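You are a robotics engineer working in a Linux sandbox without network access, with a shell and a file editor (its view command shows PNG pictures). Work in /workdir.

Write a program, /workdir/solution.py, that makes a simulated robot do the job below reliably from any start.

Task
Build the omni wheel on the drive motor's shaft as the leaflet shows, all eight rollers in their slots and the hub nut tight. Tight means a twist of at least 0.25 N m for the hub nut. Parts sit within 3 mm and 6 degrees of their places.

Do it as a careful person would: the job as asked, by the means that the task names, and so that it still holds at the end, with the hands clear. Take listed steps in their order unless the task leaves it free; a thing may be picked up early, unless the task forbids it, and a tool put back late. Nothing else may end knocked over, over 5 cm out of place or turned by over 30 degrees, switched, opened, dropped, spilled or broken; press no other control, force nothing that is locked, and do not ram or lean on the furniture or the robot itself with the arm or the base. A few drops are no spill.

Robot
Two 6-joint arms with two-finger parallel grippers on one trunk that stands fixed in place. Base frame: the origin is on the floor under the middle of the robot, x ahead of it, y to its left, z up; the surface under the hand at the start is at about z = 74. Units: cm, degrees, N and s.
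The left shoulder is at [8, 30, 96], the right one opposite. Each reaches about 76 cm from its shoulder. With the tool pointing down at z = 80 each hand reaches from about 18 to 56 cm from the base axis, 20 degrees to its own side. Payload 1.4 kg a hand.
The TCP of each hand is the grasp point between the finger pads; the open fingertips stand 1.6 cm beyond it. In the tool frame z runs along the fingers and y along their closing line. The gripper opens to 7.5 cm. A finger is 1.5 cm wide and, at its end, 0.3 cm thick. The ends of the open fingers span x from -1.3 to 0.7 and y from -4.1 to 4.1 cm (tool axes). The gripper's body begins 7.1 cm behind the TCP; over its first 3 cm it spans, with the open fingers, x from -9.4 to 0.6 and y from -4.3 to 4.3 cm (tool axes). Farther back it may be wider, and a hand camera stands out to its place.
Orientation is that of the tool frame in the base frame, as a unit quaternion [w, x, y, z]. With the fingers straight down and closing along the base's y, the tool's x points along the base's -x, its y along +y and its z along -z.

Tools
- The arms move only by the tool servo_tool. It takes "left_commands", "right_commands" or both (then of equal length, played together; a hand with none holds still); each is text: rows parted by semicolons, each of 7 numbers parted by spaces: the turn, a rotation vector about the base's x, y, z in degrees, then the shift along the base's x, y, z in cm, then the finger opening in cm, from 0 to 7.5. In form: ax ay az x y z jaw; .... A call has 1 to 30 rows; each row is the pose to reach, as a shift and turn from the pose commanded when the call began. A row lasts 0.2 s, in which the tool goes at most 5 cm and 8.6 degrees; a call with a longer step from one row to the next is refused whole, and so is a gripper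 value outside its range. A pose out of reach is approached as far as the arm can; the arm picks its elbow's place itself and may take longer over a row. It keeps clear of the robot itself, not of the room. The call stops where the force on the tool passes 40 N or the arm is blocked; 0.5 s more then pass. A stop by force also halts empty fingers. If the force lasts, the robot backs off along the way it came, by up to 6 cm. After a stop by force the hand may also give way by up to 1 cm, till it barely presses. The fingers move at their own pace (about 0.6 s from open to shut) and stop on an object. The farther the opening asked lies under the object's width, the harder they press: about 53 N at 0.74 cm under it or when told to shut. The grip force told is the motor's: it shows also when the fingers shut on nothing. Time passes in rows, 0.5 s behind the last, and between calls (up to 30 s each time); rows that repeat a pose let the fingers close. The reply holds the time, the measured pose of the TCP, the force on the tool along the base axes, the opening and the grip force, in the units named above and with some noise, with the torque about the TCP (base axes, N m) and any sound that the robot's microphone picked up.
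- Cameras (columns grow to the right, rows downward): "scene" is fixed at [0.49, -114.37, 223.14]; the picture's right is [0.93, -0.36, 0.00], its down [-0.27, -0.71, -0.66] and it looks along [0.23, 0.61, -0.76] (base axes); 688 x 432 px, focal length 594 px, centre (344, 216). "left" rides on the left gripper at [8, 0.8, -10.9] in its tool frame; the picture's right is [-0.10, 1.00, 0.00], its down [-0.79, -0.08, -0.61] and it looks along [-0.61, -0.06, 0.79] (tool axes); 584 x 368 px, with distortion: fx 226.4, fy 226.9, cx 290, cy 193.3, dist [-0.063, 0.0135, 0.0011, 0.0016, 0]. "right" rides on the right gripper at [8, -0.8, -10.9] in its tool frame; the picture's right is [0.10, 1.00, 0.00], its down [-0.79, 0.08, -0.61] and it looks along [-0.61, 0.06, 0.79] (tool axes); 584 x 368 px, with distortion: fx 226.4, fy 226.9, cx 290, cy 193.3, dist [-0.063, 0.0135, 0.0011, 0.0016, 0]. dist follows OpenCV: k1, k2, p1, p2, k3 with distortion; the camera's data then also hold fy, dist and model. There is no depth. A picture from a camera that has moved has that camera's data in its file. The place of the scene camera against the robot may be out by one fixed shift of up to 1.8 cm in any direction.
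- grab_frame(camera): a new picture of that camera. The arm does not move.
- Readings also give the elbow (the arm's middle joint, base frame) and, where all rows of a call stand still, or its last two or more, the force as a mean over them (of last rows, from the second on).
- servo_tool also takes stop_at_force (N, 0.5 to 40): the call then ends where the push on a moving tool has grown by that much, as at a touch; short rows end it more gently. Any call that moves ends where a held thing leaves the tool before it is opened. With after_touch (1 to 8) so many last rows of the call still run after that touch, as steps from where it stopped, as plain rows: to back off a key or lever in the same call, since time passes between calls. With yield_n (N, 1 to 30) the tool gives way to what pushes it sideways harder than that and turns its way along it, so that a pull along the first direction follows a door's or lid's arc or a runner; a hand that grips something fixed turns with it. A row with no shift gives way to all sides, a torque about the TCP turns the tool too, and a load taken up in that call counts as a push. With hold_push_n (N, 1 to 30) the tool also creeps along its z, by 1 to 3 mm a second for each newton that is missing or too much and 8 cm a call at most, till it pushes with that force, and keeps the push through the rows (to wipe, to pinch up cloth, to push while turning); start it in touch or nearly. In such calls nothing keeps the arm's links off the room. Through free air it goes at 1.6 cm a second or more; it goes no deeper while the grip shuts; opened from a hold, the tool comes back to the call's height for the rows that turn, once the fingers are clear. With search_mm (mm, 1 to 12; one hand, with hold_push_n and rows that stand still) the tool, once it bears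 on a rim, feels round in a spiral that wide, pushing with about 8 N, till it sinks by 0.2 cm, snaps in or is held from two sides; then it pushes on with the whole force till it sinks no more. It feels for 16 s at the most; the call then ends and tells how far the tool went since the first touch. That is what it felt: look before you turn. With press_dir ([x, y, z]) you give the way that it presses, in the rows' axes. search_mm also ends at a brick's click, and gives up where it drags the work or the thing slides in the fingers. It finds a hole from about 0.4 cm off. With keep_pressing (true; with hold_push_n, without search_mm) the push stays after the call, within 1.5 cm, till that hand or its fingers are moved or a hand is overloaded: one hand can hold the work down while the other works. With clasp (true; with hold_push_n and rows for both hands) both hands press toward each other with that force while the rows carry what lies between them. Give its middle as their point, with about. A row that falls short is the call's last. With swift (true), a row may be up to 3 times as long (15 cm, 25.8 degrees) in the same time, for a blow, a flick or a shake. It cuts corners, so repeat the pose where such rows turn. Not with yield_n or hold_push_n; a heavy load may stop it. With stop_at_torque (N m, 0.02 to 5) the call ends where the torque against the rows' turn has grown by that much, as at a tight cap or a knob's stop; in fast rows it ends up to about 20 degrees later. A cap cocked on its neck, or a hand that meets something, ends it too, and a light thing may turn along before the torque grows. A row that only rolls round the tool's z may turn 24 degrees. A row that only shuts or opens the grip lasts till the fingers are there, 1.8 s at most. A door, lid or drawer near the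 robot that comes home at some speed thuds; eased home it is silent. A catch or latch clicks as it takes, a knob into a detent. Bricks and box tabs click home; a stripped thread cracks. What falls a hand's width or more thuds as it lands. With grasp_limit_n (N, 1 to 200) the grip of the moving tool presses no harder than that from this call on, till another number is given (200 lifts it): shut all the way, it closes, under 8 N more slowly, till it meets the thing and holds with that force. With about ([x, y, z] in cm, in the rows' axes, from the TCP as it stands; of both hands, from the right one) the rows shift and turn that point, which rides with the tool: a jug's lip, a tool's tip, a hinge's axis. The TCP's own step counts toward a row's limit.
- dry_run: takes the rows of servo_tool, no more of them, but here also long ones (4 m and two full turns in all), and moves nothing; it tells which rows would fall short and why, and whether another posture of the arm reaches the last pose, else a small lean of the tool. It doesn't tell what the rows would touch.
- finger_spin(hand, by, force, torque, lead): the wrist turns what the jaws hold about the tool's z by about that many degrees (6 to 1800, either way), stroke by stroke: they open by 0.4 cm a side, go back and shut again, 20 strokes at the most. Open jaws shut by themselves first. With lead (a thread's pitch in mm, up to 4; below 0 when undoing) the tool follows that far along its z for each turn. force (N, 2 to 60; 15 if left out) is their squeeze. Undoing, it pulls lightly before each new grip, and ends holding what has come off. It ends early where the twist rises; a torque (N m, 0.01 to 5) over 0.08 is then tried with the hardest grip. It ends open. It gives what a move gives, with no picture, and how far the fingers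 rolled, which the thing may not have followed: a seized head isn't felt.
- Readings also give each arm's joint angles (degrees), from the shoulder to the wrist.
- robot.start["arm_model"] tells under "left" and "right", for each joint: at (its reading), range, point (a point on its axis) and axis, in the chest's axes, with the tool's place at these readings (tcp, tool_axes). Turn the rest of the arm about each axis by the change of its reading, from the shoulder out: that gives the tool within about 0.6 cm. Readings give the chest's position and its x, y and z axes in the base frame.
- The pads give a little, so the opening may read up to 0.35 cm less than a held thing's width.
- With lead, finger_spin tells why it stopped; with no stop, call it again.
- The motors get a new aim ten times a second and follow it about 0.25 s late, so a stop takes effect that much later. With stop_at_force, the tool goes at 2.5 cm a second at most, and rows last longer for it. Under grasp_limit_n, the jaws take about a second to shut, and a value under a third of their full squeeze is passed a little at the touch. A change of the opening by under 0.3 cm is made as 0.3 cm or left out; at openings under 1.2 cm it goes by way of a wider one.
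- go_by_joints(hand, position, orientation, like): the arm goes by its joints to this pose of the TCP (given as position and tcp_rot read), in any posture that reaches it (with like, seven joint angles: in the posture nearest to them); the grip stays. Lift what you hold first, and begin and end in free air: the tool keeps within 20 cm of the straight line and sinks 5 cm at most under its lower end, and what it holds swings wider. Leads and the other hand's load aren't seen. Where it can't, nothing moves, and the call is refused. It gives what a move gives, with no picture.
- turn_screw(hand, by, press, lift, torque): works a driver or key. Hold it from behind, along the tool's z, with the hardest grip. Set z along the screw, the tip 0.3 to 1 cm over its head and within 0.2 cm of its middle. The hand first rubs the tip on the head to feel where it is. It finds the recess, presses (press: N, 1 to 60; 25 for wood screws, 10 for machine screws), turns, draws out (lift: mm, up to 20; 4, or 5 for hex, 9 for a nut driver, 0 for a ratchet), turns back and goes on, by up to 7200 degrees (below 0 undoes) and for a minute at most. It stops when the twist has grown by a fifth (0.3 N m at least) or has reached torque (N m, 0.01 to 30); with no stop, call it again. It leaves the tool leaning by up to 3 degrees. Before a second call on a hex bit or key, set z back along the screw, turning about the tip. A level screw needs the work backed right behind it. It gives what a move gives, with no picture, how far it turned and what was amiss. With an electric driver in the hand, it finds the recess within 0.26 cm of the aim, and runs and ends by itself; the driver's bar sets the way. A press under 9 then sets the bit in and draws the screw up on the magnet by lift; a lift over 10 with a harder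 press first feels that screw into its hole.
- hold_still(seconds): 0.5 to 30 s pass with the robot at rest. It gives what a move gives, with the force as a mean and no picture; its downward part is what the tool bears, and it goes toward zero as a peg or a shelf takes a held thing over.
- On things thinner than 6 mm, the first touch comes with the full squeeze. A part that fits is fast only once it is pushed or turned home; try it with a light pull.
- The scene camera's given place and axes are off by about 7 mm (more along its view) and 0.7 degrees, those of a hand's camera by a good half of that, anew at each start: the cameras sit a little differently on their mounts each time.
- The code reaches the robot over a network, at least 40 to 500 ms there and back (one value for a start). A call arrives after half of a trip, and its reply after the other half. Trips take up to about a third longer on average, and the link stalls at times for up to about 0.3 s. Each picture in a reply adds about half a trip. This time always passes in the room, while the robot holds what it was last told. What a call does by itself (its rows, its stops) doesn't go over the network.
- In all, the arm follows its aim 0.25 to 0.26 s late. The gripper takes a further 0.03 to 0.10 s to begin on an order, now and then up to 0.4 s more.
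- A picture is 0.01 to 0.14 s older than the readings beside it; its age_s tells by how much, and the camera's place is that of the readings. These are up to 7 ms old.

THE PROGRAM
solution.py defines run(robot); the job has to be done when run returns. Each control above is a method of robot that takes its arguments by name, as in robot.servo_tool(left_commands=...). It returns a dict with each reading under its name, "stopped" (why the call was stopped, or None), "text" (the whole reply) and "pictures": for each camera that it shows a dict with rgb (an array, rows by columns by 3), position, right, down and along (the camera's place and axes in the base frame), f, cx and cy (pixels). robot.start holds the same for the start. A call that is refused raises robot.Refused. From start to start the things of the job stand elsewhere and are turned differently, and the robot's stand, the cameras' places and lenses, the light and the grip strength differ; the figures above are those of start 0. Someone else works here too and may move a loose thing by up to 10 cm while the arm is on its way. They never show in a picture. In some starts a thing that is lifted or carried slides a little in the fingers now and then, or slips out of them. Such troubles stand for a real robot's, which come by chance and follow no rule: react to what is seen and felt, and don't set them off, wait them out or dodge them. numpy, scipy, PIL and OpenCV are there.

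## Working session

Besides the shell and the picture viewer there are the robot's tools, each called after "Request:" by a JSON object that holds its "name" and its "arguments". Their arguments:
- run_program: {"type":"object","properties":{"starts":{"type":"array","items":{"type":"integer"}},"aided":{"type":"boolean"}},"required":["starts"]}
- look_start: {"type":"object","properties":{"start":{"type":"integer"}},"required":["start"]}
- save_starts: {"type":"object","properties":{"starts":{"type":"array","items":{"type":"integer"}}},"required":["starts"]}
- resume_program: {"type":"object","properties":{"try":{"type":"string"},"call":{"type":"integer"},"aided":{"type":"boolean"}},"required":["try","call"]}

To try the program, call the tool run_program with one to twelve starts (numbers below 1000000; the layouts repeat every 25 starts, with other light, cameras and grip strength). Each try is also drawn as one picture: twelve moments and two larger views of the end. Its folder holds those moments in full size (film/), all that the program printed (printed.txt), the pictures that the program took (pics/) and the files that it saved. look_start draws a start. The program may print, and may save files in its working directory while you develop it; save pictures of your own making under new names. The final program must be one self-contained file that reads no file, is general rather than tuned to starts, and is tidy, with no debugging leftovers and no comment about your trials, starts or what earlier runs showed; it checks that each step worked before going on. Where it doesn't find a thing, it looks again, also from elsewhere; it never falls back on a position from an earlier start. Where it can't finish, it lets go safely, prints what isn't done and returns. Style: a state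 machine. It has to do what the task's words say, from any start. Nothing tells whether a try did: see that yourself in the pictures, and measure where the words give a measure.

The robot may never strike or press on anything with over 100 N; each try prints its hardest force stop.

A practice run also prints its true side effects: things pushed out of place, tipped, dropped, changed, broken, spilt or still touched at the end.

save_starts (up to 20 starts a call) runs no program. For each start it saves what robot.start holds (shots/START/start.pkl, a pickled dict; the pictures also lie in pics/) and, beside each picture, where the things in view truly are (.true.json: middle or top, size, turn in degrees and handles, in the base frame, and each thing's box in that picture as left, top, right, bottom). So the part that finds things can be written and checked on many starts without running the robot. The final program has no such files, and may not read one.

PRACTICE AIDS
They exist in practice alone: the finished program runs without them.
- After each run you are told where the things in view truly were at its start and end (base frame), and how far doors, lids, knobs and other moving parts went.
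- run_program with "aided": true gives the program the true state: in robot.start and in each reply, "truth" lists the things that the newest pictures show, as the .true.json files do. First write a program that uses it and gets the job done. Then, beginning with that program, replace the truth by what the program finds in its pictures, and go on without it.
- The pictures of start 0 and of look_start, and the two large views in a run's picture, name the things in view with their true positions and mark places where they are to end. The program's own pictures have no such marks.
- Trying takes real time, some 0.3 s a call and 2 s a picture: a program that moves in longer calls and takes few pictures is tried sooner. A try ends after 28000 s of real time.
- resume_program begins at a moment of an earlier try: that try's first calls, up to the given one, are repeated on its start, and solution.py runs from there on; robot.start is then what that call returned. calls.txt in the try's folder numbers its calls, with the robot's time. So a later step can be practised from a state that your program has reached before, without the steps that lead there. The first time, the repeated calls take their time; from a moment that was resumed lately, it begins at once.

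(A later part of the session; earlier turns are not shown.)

```bash
cd /workdir && cat src/c_view.py src/d_arm.py
```

```text
# ---------------------------------------------------------------- pictures

def contrast_table():
    """For each pair of colours, the mix of channels that steps up by one from the second to the first."""
    table = np.zeros((len(COLOURS), len(COLOURS), 3))
    for (i, inner), (o, outer) in product(enumerate(COLOURS), repeat=2):
        kept, dropped = (outer, inner) if i == DARK else (inner, outer)
        mix = kept - unit(dropped) * (kept @ unit(dropped))     # blind to shadows on the dropped colour
        if norm(mix) < 10:
            mix = np.ones(3) * ((i == DARK) != (o == DARK))
        if mix.any():
            table[i, o] = mix / (mix @ (inner - outer)) * (inner + outer).sum() / 2
    return table


CONTRAST = contrast_table()


class View:
    """A hand camera's picture with its lens and its pose."""

    def __init__(self, picture, gain=1.0):
        self.rgb = (picture['rgb'] * gain).astype(np.float32)
        self.size = np.array(self.rgb.shape[1::-1])
        self.focal = np.array([picture['f'], picture.get('fy', picture['f'])])
        self.centre = np.array([picture['cx'], picture['cy']])
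        self.dist = np.array(picture.get('dist', np.zeros(5)), float)
        axes = np.array([picture['right'], picture['down'], picture['along']]).T
        self.pose = frame(Rotation.from_matrix(axes).as_matrix(), picture['position'])
        self.hidden = np.zeros(self.rgb.shape[:2], bool)      # covered by the hand and what it holds

    @property
    def eye(self):
        return self.pose[:3, 3]

    def project(self, points):
        X = (points - self.eye) @ self.pose[:3, :3]
        xy = X[..., :2] / np.maximum(X[..., 2:], 0.3)
        x, y = np.moveaxis(xy / np.maximum(norm(xy)[..., None] / 2.5, 1), -1, 0)
        k1, k2, p1, p2 = self.dist[:4]
        r2 = x * x + y * y
        g = 1 + k1 * r2 + k2 * r2 * r2
        return np.stack([x * g + 2 * p1 * x * y + p2 * (r2 + 2 * x * x),
                         y * g + p1 * (r2 + 2 * y * y) + 2 * p2 * x * y], -1) * self.focal + self.centre

    def rays(self, pixels):
        K = np.array([[self.focal[0], 0, self.centre[0]], [0, self.focal[1], self.centre[1]], [0, 0, 1]])
        xy = cv2.undistortPoints(np.array(pixels, float).reshape(-1, 1, 2), K, self.dist).reshape(-1, 2)
        return unit(np.c_[xy, np.ones(len(xy))]) @ self.pose[:3, :3].T

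    def ground(self, pixels, height):
        """Where the pixels' rays meet a level plane."""
        rays = self.rays(pixels)
        return self.eye + rays * ((height - self.eye[2]) / np.minimum(rays[:, 2], -1e-3))[:, None]

    def open_at(self, pixels, hidden=None):
        """Which pixels lie in the picture and are not covered."""
        u, v = np.moveaxis(np.clip(pixels.round(), 0, self.size - 1).astype(int), -1, 0)
        inside = ((pixels > 2) & (pixels < self.size - 3)).all(-1)
        return inside & ~(self.hidden if hidden is None else hidden)[v, u]

    def outline(self, things, solids=()):
        mask = np.zeros(self.rgb.shape[:2], np.uint8)
        for corners in [carry(t.pose, c) for t in things for c in t.shape.corners] + list(solids):
            hull = cv2.convexHull((self.project(corners) * 8).round().astype(np.int32))
            cv2.fillConvexPoly(mask, hull, 1, shift=3)
        return mask

    @cached_property
    def hues(self):
        """Each pixel's nearest colour regardless of brightness; all colourless ones count as grey."""
        rgb = cv2.GaussianBlur(self.rgb, (0, 0), 0.7) + 0.5
        known = COLOURS[:DARK] / COLOURS[:DARK].sum(1, keepdims=True)
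        hues = ((known ** 2).sum(1) - 2 * (rgb / rgb.sum(2, keepdims=True)) @ known.T).argmin(2)
        return np.where((hues == WOOD) & (rgb.mean(2) < 28), GREY, hues)

    def blobs(self, colour, least, most, known):
        """Table points of the patches of a colour, other than on known things, with an area (cm2) in the range."""
        alike = (GREY, DARK, STEEL) if colour == GREY else (colour,)
        taken = self.outline([], [carry(t.pose, corners) for t in known
                                  for corners, c in zip(t.shape.corners, t.shape.colours) if c in alike])
        mask = (self.hues == min(colour, GREY)) & ~self.hidden & (cv2.dilate(taken, np.ones((5, 5))) == 0)
        if colour == DARK:
            mask &= cv2.GaussianBlur(self.rgb.mean(2), (0, 0), 0.7) < 62
        mask = cv2.morphologyEx(mask.astype(np.uint8), cv2.MORPH_OPEN if colour == DARK else cv2.MORPH_CLOSE,
                                np.ones((3, 3)))
        count, labels, stats, _ = cv2.connectedComponentsWithStats(mask)
        for k in 1 + np.flatnonzero(stats[1:count, cv2.CC_STAT_AREA] > 30):
            pixels = np.argwhere(labels == k)[:, ::-1]
            middle = pixels.mean(0)
            a, b, c = self.ground(middle + [[0, 0], [1, 0], [0, 1]], TABLE + 1)
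            area = len(pixels) * norm(np.cross(b - a, c - a))
            if least < area < most and (a[:2] > BENCH[0]).all() and (a[:2] < BENCH[1]).all():
                yield a

    def match(self, shape, pose, turns, reach):
        """Slides the shape's outline over the table; gives the best score (up to 1) and its pose."""
        colour = min(shape.colours[0], GREY)
        pad = reach + 1
        layers = [np.pad(np.where(self.hidden, 0.5, self.hues == c).astype(np.float32), pad, constant_values=0.5)
                  for c in (colour, WOOD)]
        best = (-1.0, pose)
        for T in pose @ rot(2, np.asarray(turns, float)):
            body = self.outline([Thing(shape, T)])
            grown = cv2.dilate(body, np.ones((11, 11)))
            ring = grown - cv2.dilate(body, np.ones((5, 5)))
            if body.sum() < 20 or ring.sum() < 20:
                continue
            u, v, w, h = cv2.boundingRect(grown)
            window = np.s_[v + pad - reach:v + h + pad + reach, u + pad - reach:u + w + pad + reach]
            scores = sum(cv2.matchTemplate(layer[window], (mask[v:v + h, u:u + w] / mask.sum()).astype(np.float32),
                                           cv2.TM_CCORR) for layer, mask in zip(layers, (body, ring))) - 1
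            _, score, _, offset = cv2.minMaxLoc(scores)
            if score > best[0]:
                middle = np.array([u + w / 2, v + h / 2])
                start, end = self.ground([middle, middle + offset - reach], T[2, 3] + 0.5)
                best = (score, shift(*(end - start)) @ T)
        return best


class Fit:
    """Moves a rigid group of things till their edges lie on those of a picture.

    The first thing starts at the prior pose and is held to it by the covariance sigma of turn and shift.
    seen is how much edge should show, quality the share of it that was found.
    """

    def __init__(self, view, group, others, prior, sigma, ranges=(12, 8, 5, 3, 2, 2), hidden=None):
        self.view, self.group, self.others, self.shape = view, group, others, group[0].shape
        self.hidden = view.hidden if hidden is None else hidden
        self.pose, self.bias = prior, 0.0       # the bias is how far all edges seem pushed outward
        self.quality = self.evidence = self.seen = 0.0
        self.information = np.zeros((6, 6))
        stiffness = np.diag([0.0] * 6 + [6.0])
        stiffness[:6, :6] = inv(sigma)
        for k, reach in enumerate(ranges):
            if k in (0, len(ranges) - 2) and not self.sample_edges():
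                return
            target, strength = self.measure(reach)
            for _ in range(3):
                miss, J = self.linearise(target)
                weight = self.share * np.minimum(strength / 0.2, 1) / ((0.35 * reach) ** 2 + (1.4 * miss) ** 2)
                H = J.T @ (J * weight[:, None])
                pull = J.T @ (weight * miss) + stiffness @ np.r_[gap(self.pose, prior), self.bias]
                step = -np.linalg.solve(H + stiffness, pull)
                self.pose, self.bias = nudge(self.pose, step), self.bias + step[6]
        self.information = H[:6, :6] - np.outer(H[6, :6], H[6, :6]) / (H[6, 6] + stiffness[6, 6])
        found = self.share * (strength > 0) * (np.abs(miss) < 1.0)
        self.seen = self.share[self.signed].sum()
        self.quality = found[self.signed].sum() / max(self.seen, 4.0)
        self.evidence = (found * np.minimum(strength / 0.1, 1) - 0.4 * self.share).sum()

    @property
    def motion(self):
        return self.pose @ inv(self.group[0].pose)

    def adopt(self, things):
        """Moves the things as the fit has moved its group."""
        motion = self.motion
        for thing in things:
            thing.pose = motion @ thing.pose

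    def sample_edges(self):
        """Lists the edge points that should show, with their outward normals and colours."""
        view = self.view
        group = [thing.moved(self.motion) for thing in self.group]
        edges = np.vstack([np.c_[carry(t.pose, t.shape.edges[:, :3]),
                                 (t.shape.edges[:, 3:12].reshape(-1, 3) @ t.pose[:3, :3].T).reshape(-1, 9),
                                 t.shape.edges[:, 12]] for t in group])
        sight = edges[:, :3] - view.eye
        first, second = (edges[:, 6:9] * sight).sum(1) < 0, (edges[:, 9:12] * sight).sum(1) < 0
        smooth = (edges[:, 6:9] * edges[:, 9:12]).sum(1) > 0.9
        keep = np.where(smooth, first != second, first | second)
        keep &= view.open_at(view.project(edges[:, :3]), self.hidden)
        if keep.sum() < 8:
            return False
        edges, sight = edges[keep], sight[keep]
        pixels = view.project(edges[:, :3])
        along = view.project(edges[:, :3] + edges[:, 3:6] * edges[:, 12:]) - pixels
        normal = unit(along[:, ::-1] * [1, -1])
        rays = view.rays(pixels + np.array([-1.6, -0.25, 0.25, 1.6])[:, None, None] * normal)
        depth, colour, facing = cast(group + self.others, view.eye, rays)
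        depth, colour, facing = np.minimum(depth, 1e3).reshape(4, -1), colour.reshape(4, -1), facing.reshape(4, -1, 3)
        flip = depth[2] < depth[1]
        inner, outer = np.where(flip, colour[[2, 1]], colour[[1, 2]])
        shows = (inner != outer) | ((facing[1] * facing[2]).sum(1) < 0.8) | (np.abs(depth[1] - depth[2]) > 0.8)
        keep = (shows & (colour[0] == colour[1]) & (colour[2] == colour[3]) & (inner != WOOD)
                & (np.abs(depth[1:3].min(0) - norm(sight)) < 0.6))
        self.points = carry(inv(self.pose), edges[keep, :3])
        self.normal = np.where(flip[:, None], -normal, normal)[keep]
        self.mix = CONTRAST[inner[keep], outer[keep]]
        self.signed = self.mix.any(1)
        self.share = np.minimum(norm(along[keep]) / 4, 1)
        return keep.sum() >= 8

    def measure(self, reach):
        """Seeks each edge along its normal; gives the pixels found and their strength, zero for none."""
        pixels = self.view.project(carry(self.pose, self.points))
        offsets = np.arange(-reach - 2, reach + 2.01, 0.5)
        track = pixels[:, None] + offsets[:, None] * self.normal[:, None]
        across = self.normal[:, None, ::-1] * [1, -1]
        rgb = sum(cv2.remap(self.view.rgb, (track + k * across).astype(np.float32), None, cv2.INTER_LINEAR)
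                  for k in (-1, 0, 1)) / 3
        light = rgb.sum(2) + 15
        contrast = (rgb * self.mix[:, None]).sum(2) / light.mean(1, keepdims=True)
        signal = np.where(self.signed[:, None], contrast, np.log(light))
        slope = -2 * gaussian_filter1d(signal, 1.2, axis=1, order=1)
        slope = np.where(self.signed[:, None], slope, np.abs(slope) * (reach <= 2))
        peak = (slope > 0.04) & (slope >= np.roll(slope, 1, 1)) & (slope >= np.roll(slope, -1, 1))
        score = slope * np.exp(-0.5 * (offsets / reach) ** 2) * peak * self.view.open_at(track, self.hidden)
        best = score[:, 4:-4].argmax(1) + 4
        a, b, c = (slope[np.arange(len(best)), best + k] for k in (-1, 0, 1))
        good = score[np.arange(len(best)), best] > 0
        offset = offsets[best] + good * 0.25 * (a - c) / np.minimum(a - 2 * b + c, -1e-6)
        return pixels + offset[:, None] * self.normal, b * good

    def linearise(self, target):
        points = carry(self.pose, self.points)
        arm = points - self.pose[:3, 3]
        moves = [np.cross(np.radians(e), arm) for e in np.eye(3)] + list(np.eye(3))
        pixels = self.view.project(points)
        J = [((self.view.project(points + 0.01 * move) - pixels) * self.normal).sum(1) / 0.01 for move in moves]
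        miss = ((pixels - target) * self.normal).sum(1) + self.bias * self.signed
        return miss, np.stack(J + [1.0 * self.signed], 1)


def best_fit(view, group, others, priors, sigma, enough, **options):
    """The best of the fits from several poses; one whose quality is enough ends the search."""
    fits = []
    for prior in priors:
        fits.append(Fit(view, group, others, prior, sigma, **options))
        if fits[-1].quality > enough:
            return fits[-1]
    return max(fits, key=lambda fit: fit.evidence)


def spread(turn, move, pose=np.eye(4)):
    """Covariance from the spreads of turn and shift along the axes of a pose."""
    A = np.kron(np.eye(2), pose[:3, :3])
    return A @ np.diag(np.r_[np.ones(3) * turn, np.ones(3) * move] ** 2) @ A.T


# ---------------------------------------------------------------- arms

class Arm:
    """One arm: its kinematics, the error of its readings, and moves that allow for friction."""

    UPPER, FORE, WRIST = 26.4, np.hypot(24.5, 6.0), 7.4
    BEND = np.degrees(np.arctan2(6.0, 24.5))
    WRIST_TO_TCP = shift(4.4, 0, 16.63)
    LOW = np.array([-100.0, -40.0, 27.0, -86.0, -80.0, -115.0])
    HIGH = np.array([100.0, 100.0, 160.0, 86.0, 80.0, 115.0])
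    BACKLASH = np.array([0.17, 0, 0, 0.12, 0.12, 0.12])       # how far a link trails its motor
    FRICTION = np.array([0.45, 1.25, 0.52, 0.72, 0.72, 0.72])   # how far a link trails its aim
    STIFFNESS = np.radians([80.0, 80.0, 80.0, 10.0, 10.0, 10.0])   # N m for each degree
    LEVER = np.array([0.9, 0.9, 0.6, 0.4, 0.3, 0.15])         # cm at the tool for each degree

    def __init__(self, robot, name):
        self.robot, self.name = robot, name
        self.side = 1 if name == 'left' else -1
        self.base = np.array([6.0, 30.0 * self.side, 96.0])
        self.error = np.zeros(12)             # offsets of the joints, the base and the tool
        self.sag, self.friction = np.array([0, -0.2, 0, 0, 0, 0]), self.FRICTION
        self.held, self.held_width = None, 0.0
        self.gain = np.ones(3)
        self.q = self.aim = self.backward(self.read_pose(robot.start))
        self.jaw = 7.5
        self.take_readings(robot.start)
        self.given_mount = inv(self.read_pose(robot.start)) @ View(robot.start['pictures'][name]).pose
        self.mount = self.given_mount

    def forward(self, q):
        a = np.moveaxis(q, -1, 0)
        return (shift(*self.base) @ rot(2, a[0]) @ shift(2.0) @ rot(1, a[1]) @ shift(0, 0, self.UPPER)
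                @ rot(1, a[2] - self.BEND) @ shift(0, 0, self.FORE) @ rot(1, a[3] + self.BEND)
                @ shift(0, 0, self.WRIST) @ DOWN @ rot(0, a[4]) @ rot(2, a[5]) @ DOWN @ self.WRIST_TO_TCP)

    def backward(self, T):
        """Joint angles for a pose; a pose out of reach gives an elbow beyond its limit."""
        T = T @ inv(self.WRIST_TO_TCP)
        x, y, z = np.moveaxis(T[..., :3, 3] - self.base, -1, 0)
        azimuth = np.arctan2(y, x)
        M = rot(2, -np.degrees(azimuth)) @ T @ DOWN
        pitch = np.arctan2(M[..., 0, 2], M[..., 2, 2])
        r, z = np.hypot(x, y) - 2 + self.WRIST * np.sin(pitch), z + self.WRIST * np.cos(pitch)
        c = (r * r + z * z - self.UPPER ** 2 - self.FORE ** 2) / (2 * self.UPPER * self.FORE)
        e = np.arccos(np.clip(c, -1, 1))
        shoulder = np.arctan2(r, z) - np.arctan2(self.FORE * np.sin(e), self.UPPER + self.FORE * np.cos(e))
        elbow = e + np.radians(self.BEND)
        return np.degrees(np.stack([azimuth, shoulder, elbow, np.pi + pitch - shoulder - elbow,
                                    np.arcsin(np.clip(-M[..., 1, 2], -1, 1)),
                                    np.arctan2(M[..., 1, 0], M[..., 1, 1])], -1))

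    def true_pose(self, q, error=None):
        e = self.error if error is None else error
        return shift(*e[6:9]) @ self.forward(q + e[:6]) @ shift(*e[9:])

    def joints(self, T):
        """The readings at which the tool truly has pose T."""
        e = self.error
        return self.backward(shift(*-e[6:9]) @ T @ shift(*-e[9:])) - e[:6]

    def room(self, q):
        """Degrees left to the nearest joint limit."""
        return np.minimum(q - self.LOW, self.HIGH - q).min(-1)

    @property
    def pose(self):
        return self.true_pose(self.q)

    def read_pose(self, reply):
        w, x, y, z = reply[self.name + '_tcp_rot']
        return frame(Rotation.from_quat([x, y, z, w]).as_matrix(), reply[self.name + '_position'])

    def take_readings(self, reply):
        self.motors = self.backward(self.read_pose(reply))
        self.q = np.clip(self.q, self.motors - self.BACKLASH, self.motors + self.BACKLASH)
        self.width, self.twist = reply[self.name + '_width'], reply[self.name + '_torque'][2]
        if self.held:
            self.held.pose = self.pose @ self.held.grip

    @property
    def slipped(self):
        return self.held is not None and self.width < self.held_width - 0.8

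    def play(self, aims, rest=0, **options):
        """Sends joint aims as rows, then rests on the last; tells whether all of them ran."""
        aims = [row for a, b in zip([self.aim, *aims], aims) for row in self.between(a, b, 4.5)] + [aims[-1]] * rest
        for first in range(0, len(aims), 30):
            batch = np.array(aims[first:first + 30])
            rows = gap(self.forward(batch), self.forward(self.aim))
            text = ';'.join(' '.join('%.3f' % v for v in (*row, self.jaw)) for row in rows)
            reply = self.robot.servo_tool(**{self.name + '_commands': text}, **options)
            self.take_readings(reply)
            self.aim = self.motors if reply['stopped'] else batch[-1]
            if self.slipped:
                raise Setback('the %s slipped out of the fingers' % self.held.shape.name)
            if reply['stopped']:
                return False
        return True

    def between(self, start, end, stride):
        """Joint aims from start to end, no more than stride cm apart."""
        poses = self.forward(np.linspace(start, end, 9))
        steps = gap(poses[1:], poses[:-1])
        count = 8 * max(norm(steps[:, 3:]).max() / stride, norm(steps[:, :3]).max() / min(2.5 * stride, 7.5))
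        return list(np.linspace(start, end, int(count) + 2)[1:])

    def lead(self, start, end):
        """How far the aims must lead the joints to bring them from start to rest at end."""
        return self.sag + self.friction * np.clip((end - start) * self.LEVER / 0.02, -1, 1)

    def ramp(self, start, end, lead, stride):
        """Aims that first build up the lead, so that all joints set off together, and then take them to the end."""
        return [start + lead] + self.between(start + lead, end + lead, stride)

    def sweep(self, waypoints, rest=3):
        """Runs through the waypoints without feedback."""
        legs = [leg for leg in zip([self.q] + waypoints, waypoints) if np.ptp(leg, axis=0).max() > 0.05]
        aims = [aim for leg in legs for aim in self.ramp(*leg, self.lead(*leg), 3.5)] or [self.aim]
        if not self.play(aims, rest):
            raise Setback('the %s arm was stopped on its way' % self.name)
        for start, end in legs:
            self.q = np.where(np.abs(end - start) > 0.8, self.motors - np.sign(end - start) * self.BACKLASH, self.q)

    def glide(self, T):
        """Goes straight to a nearby pose in free air, learning how far the joints stay off their aims."""
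        goal = self.joints(T)
        if self.room(goal) < -1:
            raise Setback('the %s arm cannot reach there' % self.name)
        way = np.sign(goal - self.q) * (np.abs(goal - self.q) > 0.25)
        lead = np.where(way != 0, self.sag + way * self.friction, self.aim - self.q)
        if not self.play(self.ramp(self.q, np.where(way != 0, goal, self.q), lead, 0.8), 3):
            raise Setback('the %s arm was stopped on its way' % self.name)
        short = np.clip(goal - self.q, -0.5, 0.5)
        self.sag = np.clip(self.sag + 0.15 * short * (way != 0), -1, 1)
        self.friction = np.clip(self.friction + 0.15 * short * way, 0.4 * self.FRICTION, 2 * self.FRICTION)

    def jacobian(self, point):
        """Shift of a point of the tool for one degree of each joint."""
        return 100 * (carry(self.true_pose(self.q + 0.01 * np.eye(6)), point) - carry(self.pose, point))

    def give(self, point, force):
        """How far the aims must lead the joints to bear on a point of the tool with a force."""
        return np.degrees(self.jacobian(point)) @ force / 100 / self.STIFFNESS

    def trim(self, point, goal, tolerance, slack):
        """Creeps with the finest joints till a point of the tool is at the goal, its height within slack."""
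        fine = [0, 2, 3]
        for _ in range(6):
            miss = goal - carry(self.pose, point)
            miss[2] -= np.clip(miss[2], -slack, slack)
            if norm(miss) < tolerance:
                return
            J, want = self.jacobian(point)[fine], np.zeros(6)
            want[fine] = np.linalg.solve(J @ J.T + 0.002 * np.eye(3), J @ miss)
            way, size = np.sign(want), np.minimum(np.abs(want), 1.0)
            stuck = self.friction - way * (self.aim - self.q - self.sag)
            if (stuck[fine] < -0.8).any():
                return      # something is in the way
            self.play([self.aim + way * np.minimum(3 * size, 0.8 * np.maximum(stuck, 0) + 0.7 * size)], 2)

    def swung_up(self, T, rise):
        """The pose from which the shoulder alone lowers the tool to pose T."""
        swing = np.degrees(rise / (norm(T[:2, 3] - self.base[:2]) - 2))
        return self.true_pose(self.joints(T) - swing * np.eye(6)[1])

    def dip(self, point, height, force):
        """Lowers a point of the tool with the shoulder alone, so that friction cannot lead it aside."""
        aim = self.aim.copy()
        aim[1] = (self.q + self.sag + self.friction + self.give(point, -force * UP))[1]
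        aim[1] += (height - carry(self.pose, point)[2]) / self.jacobian(point)[1, 2]
        self.play(self.between(self.aim, aim, 0.45), 2)

    def bear(self, point, steps, **options):
        """Goes through steps of a tool pose and a force, with which a point of the tool bears on what it meets."""
        aims, q = [], self.q
        for T, force in steps:
            goal, push = self.joints(T), self.give(point, force)
            lead = self.sag + push + self.friction * np.clip((goal - q) / 0.15 + push / 0.3, -1, 1)
            aims, q = aims + self.ramp(q, goal, lead, 0.3) + [goal + lead] * 2, goal
        self.play(aims, **options)

    def relax(self):
        """Takes all push off whatever the tool touches."""
        self.play(self.between(self.aim, self.q + self.sag, 0.6), 1)

    def shut(self, force=200):
        self.jaw = 0.0
        self.play([self.aim], 2, grasp_limit_n=force)

    def hold(self, part, grip):
        self.held, self.held_width, part.grip, part.cradle = part, self.width, grip, None

    def let_go(self, opening):
        if self.held:
            self.held.grip, self.held = None, None
        self.relax()
        self.jaw = opening
        self.play([self.aim], 2)

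    def snap(self):
        view = View(self.robot.grab_frame(camera=self.name)['pictures'][self.name], self.gain)
        view.arm, view.q, view.width = self, self.q, self.width
        return self.place_view(view)

    def place_view(self, view):
        """Gives a picture the camera's true pose and marks what the hand covers."""
        tool = self.true_pose(view.q)
        view.pose = tool @ self.mount
        view.fingers = [Thing(shape, tool @ shift(0, side * view.width / 2)) for shape, side in zip(FINGERS, (1, -1))]
        view.palm = view.outline([], [carry(tool, PALM)]) > 0
        view.hand = cv2.dilate(view.outline(view.fingers) | view.palm, np.ones((5, 5))) > 0
        view.hidden = cv2.dilate(view.outline([self.held] if self.held else []), np.ones((5, 5))) > 0
        view.hidden |= cv2.dilate(view.hand.astype(np.uint8), np.ones((3, 3))) > 0
        return view

    def calibrate_camera(self, views):
        """Sets the white balance by the table top and the camera's place on the hand by its fingers."""
        pixels = np.mgrid[10:views[0].size[0] - 10:8, 10:views[0].size[1] - 10:8].reshape(2, -1).T
        wood = []
        for view in views:
            spot = view.ground(pixels, TABLE)[:, :2]
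            u, v = pixels[view.open_at(pixels) & ((spot > BENCH[0] + 5) & (spot < BENCH[1] - 5)).all(1)].T
            wood.append(view.rgb[v, u])
        wood = np.vstack(wood)
        light = wood.sum(1, keepdims=True) + 1
        gain = COLOURS[WOOD] / np.median(wood / light, 0) / np.median(light)
        self.gain = self.gain * gain
        for view in views:
            view.rgb *= gain.astype(np.float32)
        for ranges in ((16, 10, 6, 3, 2.1), (4, 3, 2.1, 2.1)):
            shifts, weights = [], []
            for view in views:
                tool = self.true_pose(view.q)
                base = cv2.dilate(view.palm.astype(np.uint8), np.ones((21, 21))) > 0
                fit = Fit(view, view.fingers, [], view.fingers[0].pose, spread(0.1, 0.5), ranges, base)
                shifts.append(carry(inv(tool) @ fit.motion @ tool, [0, 0, 0.5]) - [0, 0, 0.5])
                weights.append(fit.quality)
            good = np.array(weights) >= np.median(weights)
            self.mount = shift(*-np.median(np.array(shifts)[good], 0)) @ self.mount
            for view in views:
                self.place_view(view)
```

```bash
cd /workdir && cat src/e_bench.py src/f_plan.py
```

```text
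# ---------------------------------------------------------------- finding things

AREAS = {HALF: (25, 170), COVER: (25, 170), NUT: (9, 50), MOTOR: (60, 400), CRADLE: (60, 330), ROLLER: (2.5, 45)}
GOOD_FIT = 0.55
ROLLER_SEATS = ['roller %d' % (k + 1) for k in range(8)]
SEATS = {'half': (HALF, np.eye(4)), **{seat: (ROLLER, slot) for seat, slot in zip(ROLLER_SEATS, SLOTS)},
         'cover': (COVER, shift(0, 0, HUB)), 'nut': (NUT, shift(0, 0, HUB + COVER_HEIGHT))}     # in order of assembly


def new_group(shape, pose=np.eye(4)):
    """A thing, and if it is a cradle also the rollers in it."""
    group = [Thing(shape, pose)]
    for seat in CRADLE_SEATS if shape is CRADLE else ():
        group.append(Thing(ROLLER, pose @ seat))
        group[-1].cradle = group[0]
    return group


def sightings(view, group, known, sigma):
    """Fits of a group that stands on the table to the patches of its colour."""
    shape, found = group[0].shape, []
    period = {HALF: 45, COVER: 45, NUT: 1}.get(shape, shape.period)     # of its rough outline
    for spot in view.blobs(shape.colours[0], *AREAS[shape], known):
        reach = (7 if shape is MOTOR else 3) * view.focal[0] / norm(spot - view.eye)
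        turns = range(0, period, 9 if period < 90 else 15)
        score, pose = view.match(shape, shift(*spot[:2], TABLE), turns, int(np.clip(reach, 6, 70)))
        if score > 0.2:
            score, pose = view.match(shape, pose, [-5, -2, 0, 2, 5], 8)
        if score > 0.3:
            others = {HALF: [45.0], COVER: [45.0], NUT: [10.0, 20.0], CRADLE: [180.0] * (len(group) < 5)}
            poses = pose @ rot(2, np.array([0.0] + others.get(shape, [])))
            fit = best_fit(view, group, known, poses, sigma, 1, ranges=(8, 5, 3, 2))
            fit.score, fit.relative = score + fit.quality, inv(view.pose) @ fit.pose
            if fit.quality > GOOD_FIT and fit.score > 1.25:
                found.append(fit)
    return found


def stray_sightings(view, part, known):
    """Fits of a part that may have fallen onto something to the patches of its colour."""
    shape, found = part.shape, []
    for spot in view.blobs(shape.colours[0], AREAS[shape][0] / 2, AREAS[shape][1] * 2, known):
        places = []
        for rise in (0, 1.5, COLLAR, COLLAR + 2):
            place = view.eye + (spot - view.eye) * (view.eye[2] - part.table_height - rise) / (view.eye[2] - spot[2])
            if rise == 0 or any(t.shape.distance(carry(inv(t.pose), [place - 2 * UP]), 3)[0] < 2.5 for t in known):
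                places.append(place)
        turns = rot(2, np.arange(0, shape.period, min(shape.period / 6, 30.0)))
        poses = [shift(*place) @ turn for place in places for turn in turns]
        fit = best_fit(view, [part], known, poses, spread([8, 8, 20], 1.0), 1, ranges=(12, 8, 6, 4, 3, 2, 2))
        fit.score = fit.evidence
        if fit.quality > 0.65 and fit.seen > 10:
            found.append(fit)
    return found


def clusters(fits, shape, count):
    """Groups the sightings of a shape by place; gives the best groups, each with its best sighting first."""
    groups = []
    for fit in sorted((f for f in fits if f.shape is shape), key=lambda f: -f.score * min(f.seen, 150)):
        fit.pose = fit.view.pose @ fit.relative
        near = [g for g in groups if norm(g[0].pose[:2, 3] - fit.pose[:2, 3]) < min(9, 2 * shape.radius)]
        if near:
            near[0].append(fit)
        else:
            groups.append([fit])
    return sorted(groups, key=lambda g: -sum(f.score * min(f.seen, 150) for f in g))[:count]


def calibrate(arms, groups):
    """Finds the arms' errors that make all sightings of each thing agree on one level pose; gives these poses."""
    fits = [f for group in groups for f in group]
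    owner = np.array([k for k, group in enumerate(groups) for _ in group])
    readings = np.array([f.view.q for f in fits])
    in_tool = np.array([f.view.arm.mount @ f.relative for f in fits])
    period = np.array([45.0 if f.shape in (HALF, COVER) else f.shape.period for f in fits])
    weights = np.array([np.linalg.cholesky(inv(4 * inv(f.information + 0.01 * np.eye(6)) + spread(0.3, 0.07))).T
                        for f in fits])
    usual = np.tile([1.5, 2, 2, 3, 3, 3, 1.5, 1.5, 1.5, 0.08, 0.08, 0.25], 2)

    def misses(x):
        seen = in_tool.copy()
        for arm, error in zip(arms, x[:24].reshape(2, 12)):
            own = [f.view.arm is arm for f in fits]
            seen[own] = arm.true_pose(readings[own], error) @ in_tool[own]
        px, py, turn = x[24:].reshape(-1, 3)[owner].T
        miss = gap(seen, shift(px, py, TABLE) @ rot(2, heading(seen) - wrap(heading(seen) - turn, period)))
        miss = np.einsum('nij,nj->ni', weights, miss)
        return np.r_[(miss / (1 + (miss ** 2).sum(1, keepdims=True) / 12) ** 0.25).ravel(), x[:24] / usual]

    places = [(*g[0].pose[:2, 3], heading(g[0].pose)) for g in groups]
    x = least_squares(misses, np.r_[arms[0].error, arms[1].error, np.ravel(places)], max_nfev=25).x
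    for arm, error in zip(arms, x[:24].reshape(2, 12)):
        arm.error = error
    return [shift(px, py, TABLE) @ rot(2, turn) for px, py, turn in x[24:].reshape(-1, 3)]


class Bench:
    """What is known of the things. Each look corrects it for the arm that took the picture."""

    COUNTS = {MOTOR: 1, HALF: 1, COVER: 1, CRADLE: 2, NUT: 1}

    def __init__(self):
        self.motor, self.cradles, self.loose, self.mounted = None, [], [], {}
        self.missing = []       # groups of things, each at its last known place

    def things(self, *but):
        known = [self.motor, *self.cradles, *self.loose, *self.mounted.values()]
        return [t for t in known if t and t.grip is None and t not in but]

    def add(self, group):
        self.cradles += [t for t in group if t.shape is CRADLE]
        self.loose += [t for t in group if t.shape is not CRADLE]

    def lose(self, group):
        self.cradles = [t for t in self.cradles if t not in group]
        self.loose = [t for t in self.loose if t not in group]
        self.mounted = {seat: t for seat, t in self.mounted.items() if t not in group}
        self.missing.append(group)

    def group(self, part):
        """The cradle and all in it if the part lies in one, else the part alone."""
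        return [part.cradle, *(t for t in self.loose if t.cradle is part.cradle)] if part.cradle else [part]

    def seat_pose(self, seat):
        base = self.mounted['half'].pose if 'half' in self.mounted else self.motor.pose @ shift(0, 0, COLLAR)
        return base @ SEATS[seat][1]

    def offset(self, seat, pose):
        """Where a pose is from a seat, along the base axes."""
        return pose[:3, 3] - self.seat_pose(seat)[:3, 3]

    def next_seats(self):
        """The empty seats of the leaflet's next step."""
        empty = [seat for seat in SEATS if seat not in self.mounted]
        return [seat for seat in empty if SEATS[seat][0] is SEATS[empty[0]][0]]

    def free_spots(self, radius):
        """Places on the table well away from all things, those that both arms reach best first."""
        spots = np.array(sorted(product(range(28, 53, 4), range(-40, 41, 4), [TABLE + 0.3]),
                                key=lambda spot: np.hypot(spot[0] - 36, spot[1])))
        need = radius + 4
        free = norm(spots - self.motor.place) > need + HALF.radius
        for thing in self.things():
            free &= thing.shape.distance(carry(inv(thing.pose), spots), need) >= need
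        return spots[free, :2]

    def map_out(self, arms, views, fits):
        """Calibrates the arms by the sightings and lists where the things are."""
        groups = [group for shape, count in self.COUNTS.items() for group in clusters(fits, shape, count)]
        if not groups or groups[0][0].shape is not MOTOR:
            raise Setback('the motor is not to be seen')
        found = [new_group(group[0].shape, pose) for group, pose in zip(groups, calibrate(arms, groups))]
        for view in views:
            view.arm.place_view(view)
        self.motor, self.cradles, self.loose, self.missing = found[0][0], [], [], []
        for group in found[1:]:
            self.add(group)
        for shape, count in self.COUNTS.items():
            for _ in range(count - sum(group[0].shape is shape for group in found)):
                self.lose(new_group(shape, self.motor.pose))

    def see_held(self, view):
        """Notes how the held part lies in the fingers, where it can slide and pivot."""
        arm, part = view.arm, view.arm.held
        slides = product((0, -0.7, 0.7), (0, -0.7, 0.7), (0.0, -18.0, 18.0))
        poses = [arm.pose @ shift(x, 0, z + 1) @ rot(1, pivot) @ shift(0, 0, -1) @ part.grip for x, z, pivot in slides]
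        sigma = spread([1, 4, 8 if part.shape is NUT else 1.5], [0.25, 0.05, 0.25], arm.pose)
        others, options = view.fingers + self.things(), dict(ranges=(10, 6, 4, 3, 2, 2), hidden=view.hand)
        fit = best_fit(view, [part], others, poses[:1], sigma, 1, **options)
        if fit.seen > 14 and fit.quality < 0.6:
            slid = best_fit(view, [part], others, poses[1:], sigma, 1, **options)
            fit = slid if slid.quality > 0.6 and slid.evidence > fit.evidence + 4 else fit
        if fit.seen > 14 and fit.quality > 0.45:
            part.pose, part.grip = fit.pose, inv(arm.pose) @ fit.pose
            arm.place_view(view)

    def see_wheel(self, view):
        """Corrects where the motor and all on it are; tells whether they were seen."""
        wheel = [part for seat, part in self.mounted.items() if seat != 'nut'] or [self.motor]
        prior = level(wheel[0].pose, TABLE + COLLAR * bool(self.mounted))
        poses = shift([0, 1, -1, 0, 0], [0, 0, 0, 1, -1]) @ prior
        fit = best_fit(view, wheel, self.things(*wheel), poses, spread([0.5, 0.5, 2], [0.6, 0.6, 0.25]), GOOD_FIT)
        if fit.quality > 0.45:
            fit.adopt([self.motor, *self.mounted.values()])
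        return fit.quality > 0.45

    def see_loose(self, view, group):
        """Corrects where a loose part or a cradle lies; tells whether it was seen."""
        first = group[0]
        if abs(first.place[2] - first.table_height) < 0.7 and tilt(first.pose) < 4:
            prior, sigma = level(first.pose, first.table_height), spread([0.5, 0.5, 6], [0.6, 0.6, 0.2])
        else:
            prior, sigma = first.pose, spread(5, 0.4)
        poses = shift([0, 1, -1, 0, 0], [0, 0, 0, 1, -1]) @ prior @ rot(2, np.array([0.0, 10, -10, 10, -10]))
        fit = best_fit(view, group, self.things(*group), poses, sigma, 0.7)
        if fit.quality > GOOD_FIT:
            fit.adopt(group)
        return fit.quality > GOOD_FIT

    def see_side(self, view, part):
        """Tells by a found part's inner edges which side of it is up."""
        shape = part.shape
        rim = shape.middles[norm(shape.middles[:, :2]).argmax(), 2]
        poses = [part.pose, part.pose @ shift(0, 0, 2 * rim) @ OVER][::-1 if part.overturned else 1]
        turns = rot(2, np.array([0, shape.period / 2]))
        up, over = (best_fit(view, [part], self.things(part), pose @ turns, spread(3, 0.5), 1) for pose in poses)
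        (over if over.evidence > 0.9 * up.evidence else up).adopt([part])

    def see_mounted(self, view, seat):
        """The fit of a mounted part by itself."""
        part = self.mounted[seat]
        turn, move = ([0.5, 4, 4], [0.08, 0.3, 0.3]) if part.shape is ROLLER else ([1, 1, 6], [0.1, 0.1, 0.3])
        poses = part.pose @ shift(0, 0, [0, 0.5]) @ rot(2, np.array([0, 15.0 * (part.shape is NUT)]))
        sigma = spread(turn, move, part.pose)
        return best_fit(view, [part], self.things(part), poses, sigma, 0.8, ranges=(8, 5, 3, 2, 2))

    def spot(self, view, group):
        """Fits that may be the missing group, the likeliest first."""
        fits = [] if group[0].shape is ROLLER else sightings(view, group, self.things(), spread([1, 1, 5], [1, 1, 0.3]))
        if not fits and group[0].shape is not CRADLE:
            fits = stray_sightings(view, group[0], self.things())
        return sorted(fits, key=lambda fit: -fit.score)


# ---------------------------------------------------------------- planning

def hand_points():
    """Points of the hand: x, y, z, the finger they move with, and the clearance they need."""
    points = []
    for z in (1.6, 1.25, 0.9, 0.5, 0.1, -0.35, -0.8, -1.5, -2.2, -3.0, -3.8, -4.6, -5.3):
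        front, thickness = (np.interp(-z, -FINGER_SECTIONS[:, 0], FINGER_SECTIONS[:, k]) for k in (2, 3))
        back = np.interp(z, (-5.3, -3.7, -0.8, 1.6), (-9.4, -6.5, -2.7, -0.67))      # it flares where no camera sees it
        for x, y, side in product(np.linspace(back, front, 5 - int(0.6 * back)), (0, thickness), (1, -1)):
            points.append((x, side * y, z, side, 0.06 + 0.06 * (1.6 - z)))
    points += [(x, y, -7.2, 0, 1.0) for x in np.linspace(-9, 0.6, 7) for y in np.linspace(-6, 6, 9)]
    points += [(8.8, 0, -11.9, 0, 2.8), (5.5, 0, -14, 0, 2.0), (-4.4, 0, -13, 0, 5.0), (-4.4, 0, -17, 0, 5.0)]
    return np.array(points)


HAND = hand_points()
STAND = Thing(Shape('stand', [(box(-20, 17, -50, 50, 80, 91), DARK)]), np.eye(4))    # with room to see past it
BERTH = Shape('berth', [(lathe((12, 0), (12, 16)), DARK)])      # round the motor, for the wrist of a hand that lies low


def clearance(poses, opening, obstacles, most, load=None):
    """How much more room than it needs the hand has at each pose, up to most."""
    points, needs = HAND[:, :3] + HAND[:, 3:4] * [0, opening / 2, 0], HAND[:, 4]
    if load:
        extra = carry(load.grip, load.shape.edges[::max(1, len(load.shape.edges) // 250), :3])
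        points, needs = np.vstack([points, extra]), np.r_[needs, np.zeros(len(extra))]
    points, needs = carry(poses, points).reshape(-1, 3), np.tile(needs, len(poses))
    room = np.minimum(points[:, 2] - TABLE - needs, most)
    for thing in [STAND, *obstacles]:
        if (norm(poses[:, :3, 3] - thing.place) < thing.shape.radius + 23).any():
            room = np.minimum(room, thing.shape.distance(carry(inv(thing.pose), points), needs + most) - needs)
    return room.reshape(len(poses), -1).min(1)


def backed_off(poses, distance):
    """Tool poses drawn back as nearly upward as the fingers can slide off what is between them."""
    closing = poses[..., :3, 1]
    way = unit(UP - closing * closing[..., 2:])
    return shift(*np.moveaxis(way * distance, -1, 0)) @ poses


def pinch(lean, height, inset):
    """Tool pose that pinches a part's axis at a height, the inset from the fingertips, leaning along its x."""
    return shift(0, 0, height) @ rot(1, -lean) @ DOWN @ shift(0.025 + 0.354 * inset, 0, inset - 1.6)


def tip_inset(lean, depth):
    """The inset at which the leaning fingertips end the given depth under the pinch."""
    s, c = np.sin(np.radians(lean)), np.cos(np.radians(lean))
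    return (depth - 0.66 * np.abs(s)) / (c + 0.354 * s)


def nut_grip(lean):
    return pinch(lean, 1.15, tip_inset(lean, 0.8))


@dataclass(eq=False)
class Handling:
    """How a kind of part is held and seated. Heights count from its seat.

    The fits are closer than the arm can aim. So a part is set down slanted and a little aside,
    dragged till its low edge catches, and only then levelled and pressed home.
    """
    width: float              # between the fingers
    opening: float            # of the jaws on their way to it
    release: float            # of the jaws on letting go
    grips: np.ndarray         # tool poses in the part's frame
    grip_costs: np.ndarray
    turns: np.ndarray         # turns of the part that make no difference
    hover: float              # above this height it moves freely
    entry: float              # at this height the close fit begins
    home: float               # below this height it is seated
    slopes: np.ndarray        # the sides that may be slanted down
    slant: float
    aside: float              # along the slope
    drag: float               # the force that takes it back from there
    weight: float             # the force that keeps it down meanwhile
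    sink: float               # how far it then goes in before it is levelled
    push: float               # the force that presses it home
    rest: float = 0.0         # at this height it is let go
    turn_costs: object = 0.0

    def rate(self, arm, pose, grips, obstacles, opening, rise):
        """For each grip, the cost of holding a part at this pose in the best way, and the turn that takes."""
        tools = pose @ self.turns[None] @ grips[:, None]
        room = np.minimum(arm.room(arm.joints(tools)), arm.room(arm.joints(shift(0, 0, rise) @ tools)))
        cost = np.where(room > 1.5, np.maximum(12 - room, 0) ** 2 / 50 + self.turn_costs, np.inf)
        free = np.full(cost.shape, 0.2)
        for distance in (0.1, 1.0, 2.5):
            alive = np.isfinite(cost) & (free > -0.3)
            if alive.any():
                poses = backed_off(tools[alive], distance)
                free[alive] = np.minimum(free[alive], clearance(poses, opening, obstacles, 0.2))
        cost += np.where(free > -0.3, 40 * (0.2 - free) ** 2, np.inf)
        return cost.min(1), self.turns[cost.argmin(1)]

    def rate_taking(self, arm, part, bench):
        obstacles = bench.things() if part.shape in (HALF, COVER) else bench.things(part)
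        return self.rate(arm, part.pose, self.grips, obstacles, self.opening, 2.5)

    def rate_seating(self, arm, parts, seat, grips, bench):
        pose = bench.seat_pose(seat)
        itself = [Thing(parts[0].shape, pose)] if parts[0].shape in (HALF, COVER) else []
        return self.rate(arm, pose, grips, bench.things(*parts) + itself, self.release, self.hover)

    def is_home(self, offset):
        return norm(offset[:2]) < 0.35 and -0.5 < offset[2] < self.home


LEANS = np.arange(-10.0, 51.0, 5.0)
LEAN_COSTS = ((LEANS - 16) / 18) ** 2
ROLLS = np.arange(-36.0, 37.0, 3.0)
QUARTERS = rot(2, 90.0 * np.arange(4))
DIAGONALS = unit(np.array([(1, 1, 0), (1, -1, 0), (-1, 1, 0), (-1, -1, 0)], float))
HANDLING = {
    HALF: Handling(
        width=2.55, opening=4.2, release=3.8, turns=QUARTERS,
        grips=pinch(LEANS, 2.1, tip_inset(LEANS, 0.78)), grip_costs=LEAN_COSTS,
        hover=STUD_TOP - COLLAR + 0.7, entry=SQUARE_TOP - COLLAR, home=0.45,
        slopes=DIAGONALS, slant=5, aside=0.3, drag=3, weight=1.5, sink=0.4, push=6),
    ROLLER: Handling(
        width=2.45, opening=3.6, release=3.15,
        turns=np.vstack([rot(0, ROLLS), rot(2, 180.0) @ rot(0, ROLLS)]), turn_costs=np.tile((ROLLS / 16) ** 2, 2),
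        grips=np.vstack([pinch(LEANS, 0, 0.8), pinch(LEANS, 0, 0.55)]), grip_costs=np.r_[LEAN_COSTS, LEAN_COSTS + 1],
        hover=2.6, entry=1.37, home=0.25,
        slopes=np.array([(1.0, 0, 0), (-1, 0, 0)]), slant=7, aside=-0.25, drag=3, weight=0.5,
        sink=0.9, push=2.5),
    COVER: Handling(
        width=5.1, opening=6.6, release=6.2, turns=QUARTERS,
        grips=np.vstack([rot(2, turn) @ pinch(LEANS, 1.3, tip_inset(LEANS, 0.62)) for turn in (0.0, 45.0)]),
        grip_costs=np.tile(LEAN_COSTS, 2), hover=STUD_TOP - COLLAR - HUB + 1.3, entry=BOSS_TOP - HUB, home=0.25,
        slopes=DIAGONALS, slant=5, aside=0.45, drag=3, weight=1.5, sink=0.4, push=6),
    NUT: Handling(
        width=4.65, opening=6.4, release=6.4, turns=rot(2, 30.0 * np.arange(12)),
        grips=nut_grip(LEANS), grip_costs=LEAN_COSTS,
        hover=3.4, entry=STUD_TOP - COLLAR - HUB - COVER_HEIGHT, rest=0.8, home=1.2,
        slopes=DIAGONALS, slant=9, aside=0.25, drag=2.5, weight=3, sink=0.4, push=4.5),
}

STEEP = np.array([40.0, 45.0, 50.0])     # an overturned part is taken at a steep lean, to leave room for turning it
BY_A_SPOKE = dict(
    width=0.6, opening=2.2, release=3.2, turns=rot(2, 45.0 * np.arange(8)), grip_costs=(50 - STEEP) / 5,
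    grips=rot(2, 202.5) @ shift(-4.0) @ OVER @ pinch(STEEP, -0.4, tip_inset(STEEP, 0.95)))
OVERTURNED = {
    HALF: replace(HANDLING[HALF], **BY_A_SPOKE),
    COVER: replace(HANDLING[COVER], **BY_A_SPOKE),
    NUT: replace(HANDLING[NUT], grips=OVER @ pinch(STEEP, -0.8, tip_inset(STEEP, 0.75)), grip_costs=(50 - STEEP) / 5),
}


def handling(part):
    return (OVERTURNED if part.overturned else HANDLING)[part.shape]


class Job:
    """One part's way into a seat, or onto the table if the seat is None: the arm and how it takes hold."""

    def __init__(self, cost, arm, part, seat, grip, turn):
        self.cost, self.arm, self.part, self.seat, self.grip = cost, arm, part, seat, grip
        self.handling, self.overturned = handling(part), part.overturned
        self.turn_from, self.turn_to = turn, np.eye(4)
        self.slope = np.zeros(3)

    @property
    def grasp(self):
        return self.part.pose @ self.turn_from @ self.grip


def plan_job(bench, arms, last_arm, failures):
    """The next job: the hardest of those that the next step takes, as its neighbours would make it harder."""
    seats = bench.next_seats()
    parts = [part for part in bench.loose if part.shape is SEATS[seats[0]][0]]
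    parts = [part for part in parts if part.place[2] > TABLE + 5] or parts      # what lies on the wheel goes first
    way, jobs, relays = handling(parts[0]), {}, {}
    whims = np.random.default_rng(sum(failures.values())).random(len(way.grips))       # a new try takes a new grip
    for arm in arms:
        seatings = [way.rate_seating(arm, parts, seat, way.grips, bench)[0] + 2 * failures[arm.name, seat]
                    for seat in seats]
        for i, part in enumerate(parts):
            takings, turns = way.rate_taking(arm, part, bench)
            for j, (seat, seating) in enumerate([*zip(seats, seatings), (None, 0)]):
                costs = takings + seating + way.grip_costs + min(failures[arm.name, seat], 2) * whims
                k = costs.argmin()
                best, key = (jobs, (i, j)) if seat else (relays, i)
                if key not in best or costs[k] < best[key].cost:
                    best[key] = Job(costs[k], arm, part, seat, way.grips[k], turns[k])
    costs = np.minimum([[jobs[i, j].cost for j in range(len(seats))] for i in range(len(parts))], 100)
    pairs = list(zip(*linear_sum_assignment(costs)))
    direct = [jobs[pair] for pair in pairs if np.isfinite(jobs[pair].cost)]
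    if direct:
        return max(direct, key=lambda job: min(job.cost, 5) + 1.5 * (job.arm is last_arm))
    return min((relays[i] for i, _ in pairs), key=lambda job: job.cost)


def plan_stroke(arms, seat_pose):
    """The arm and the tool poses, from the nut, of the longest clockwise stroke."""
    best = (-np.inf, None, None)
    for arm, lean in product(arms, np.arange(0.0, 41.0, 5.0)):
        tools = rot(2, np.arange(360, -360, -6.4)) @ nut_grip(lean)
        room = arm.room(arm.joints(shift(0, 0, [[0], [3.5]]) @ seat_pose @ tools)).min(0)
        for first, end in np.flatnonzero(np.diff(np.r_[0, room > 4, 0])).reshape(-1, 2):
            count = min(end - first, 29)
            first += (end - first - count) // 2
            merit = count - abs(lean - 10) / 5 + min(room[first:first + count].min(), 12) / 6
            if count > 5 and merit > best[0]:
                best = (merit, arm, tools[first:first + count])
    if best[1] is None:
        raise Setback('no arm can turn the nut')
    return best[1:]


def raised(arm, q, height):
    """Joints that lift the tool to a height, drawing it in and leaning it only as far as need be."""
    T = arm.true_pose(q)
    if T[2, 3] >= height:
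        return q
    plane = shift(*T[:3, 3]) @ rot(2, q[0])
    pull, lean = np.array(sorted(product(range(0, 21, 2), range(0, 41, 5)), key=lambda c: 2 * c[0] + c[1]), float).T
    options = arm.joints(plane @ shift(-pull, 0, height - T[2, 3]) @ rot(1, -lean) @ inv(plane) @ T)
    return options[np.argmax(np.minimum(arm.room(options), 3))]


def route(arm, goal, obstacles):
    """Waypoints of the lowest way to the goal joints that keeps well clear of things, if need be after a sidestep."""
    best = (-np.inf, None)
    sidesteps = arm.joints(shift(*carry(rot(2, 45.0 * np.arange(8)), [4, 0, 1]).T) @ arm.pose)
    starts = [arm.q, *sidesteps[arm.room(sidesteps) > 0]]
    for start, height in [*product(starts, TABLE + np.array([8, 11, 15, 17.5, 20])), (arm.q, TABLE + 26)]:
        first, last = raised(arm, start, height), raised(arm, goal, height)
        across = np.linspace(first, last, 2 + int(np.abs(last - first)[3:5].max() / 35))    # a swinging wrist dips
        waypoints = [start, first, *(raised(arm, q, height) for q in across[1:-1]), last, goal]
        legs = zip([arm.q] + waypoints, waypoints)
        poses = arm.true_pose(np.array([q for leg in legs for q in arm.between(*leg, 1.2)]))
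        free = clearance(poses, max(arm.width, arm.jaw), obstacles, 2.0, arm.held)
        ends = np.minimum(norm(poses[:, :3, 3] - poses[0, :3, 3]) + 2 * free[0],
                          norm(poses[:, :3, 3] - poses[-1, :3, 3]) + 2 * free[-1])
        spare = (free - np.minimum(0.5 * ends - 0.5, 1.8)).min()
        if spare >= 0:
            return waypoints
        if spare > best[0] + 0.15:
            best = (spare, waypoints)
    return best[1]


def station(arm, bearing, reach, height, lean):
    """Joints that put the tool at a bearing (outward) and a reach from the arm's base."""
    at = shift(*arm.base[:2]) @ rot(2, 1.0 * bearing * arm.side) @ shift(reach, 0, height)
    return arm.joints(at @ rot(1, -1.0 * lean) @ DOWN)


def viewpoint(arm, target, obstacles, distance, side=0.0, slant=30.0, roll=0.0):
    """Joints from which the camera sees the target, about as asked: how far, from which side and how steeply."""
    offsets = np.array(list(product((0, -4, 4, 8, 13), range(-60, 61, 15), (0, -10, 10, 20, 30), (0, -20, 20))), float)
    far, turn, lean, twist = (offsets + [distance, side, slant, roll]).T
    bearing = np.degrees(np.arctan2(*(target - arm.base)[1::-1]))
    camera = shift(*target) @ rot(2, bearing + turn) @ rot(1, -lean) @ rot(2, twist) @ shift(0, 0, far)
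    tools = camera @ rot(1, 17.0) @ DOWN @ shift(*-arm.mount[:3, 3])
    q = arm.joints(tools)
    cost = ((offsets / [4, 25, 12, 25]) ** 2).sum(1) + np.where((arm.room(q) > 3) & (tools[:, 0, 3] < 64), 0, np.inf)
    order = np.argsort(cost)[:min(40, np.isfinite(cost).sum())]
    clear = order[clearance(tools[order], 7.5, obstacles, 2.5, arm.held) > 2] if len(order) else order
    return q[clear[0]] if len(clear) else None
```

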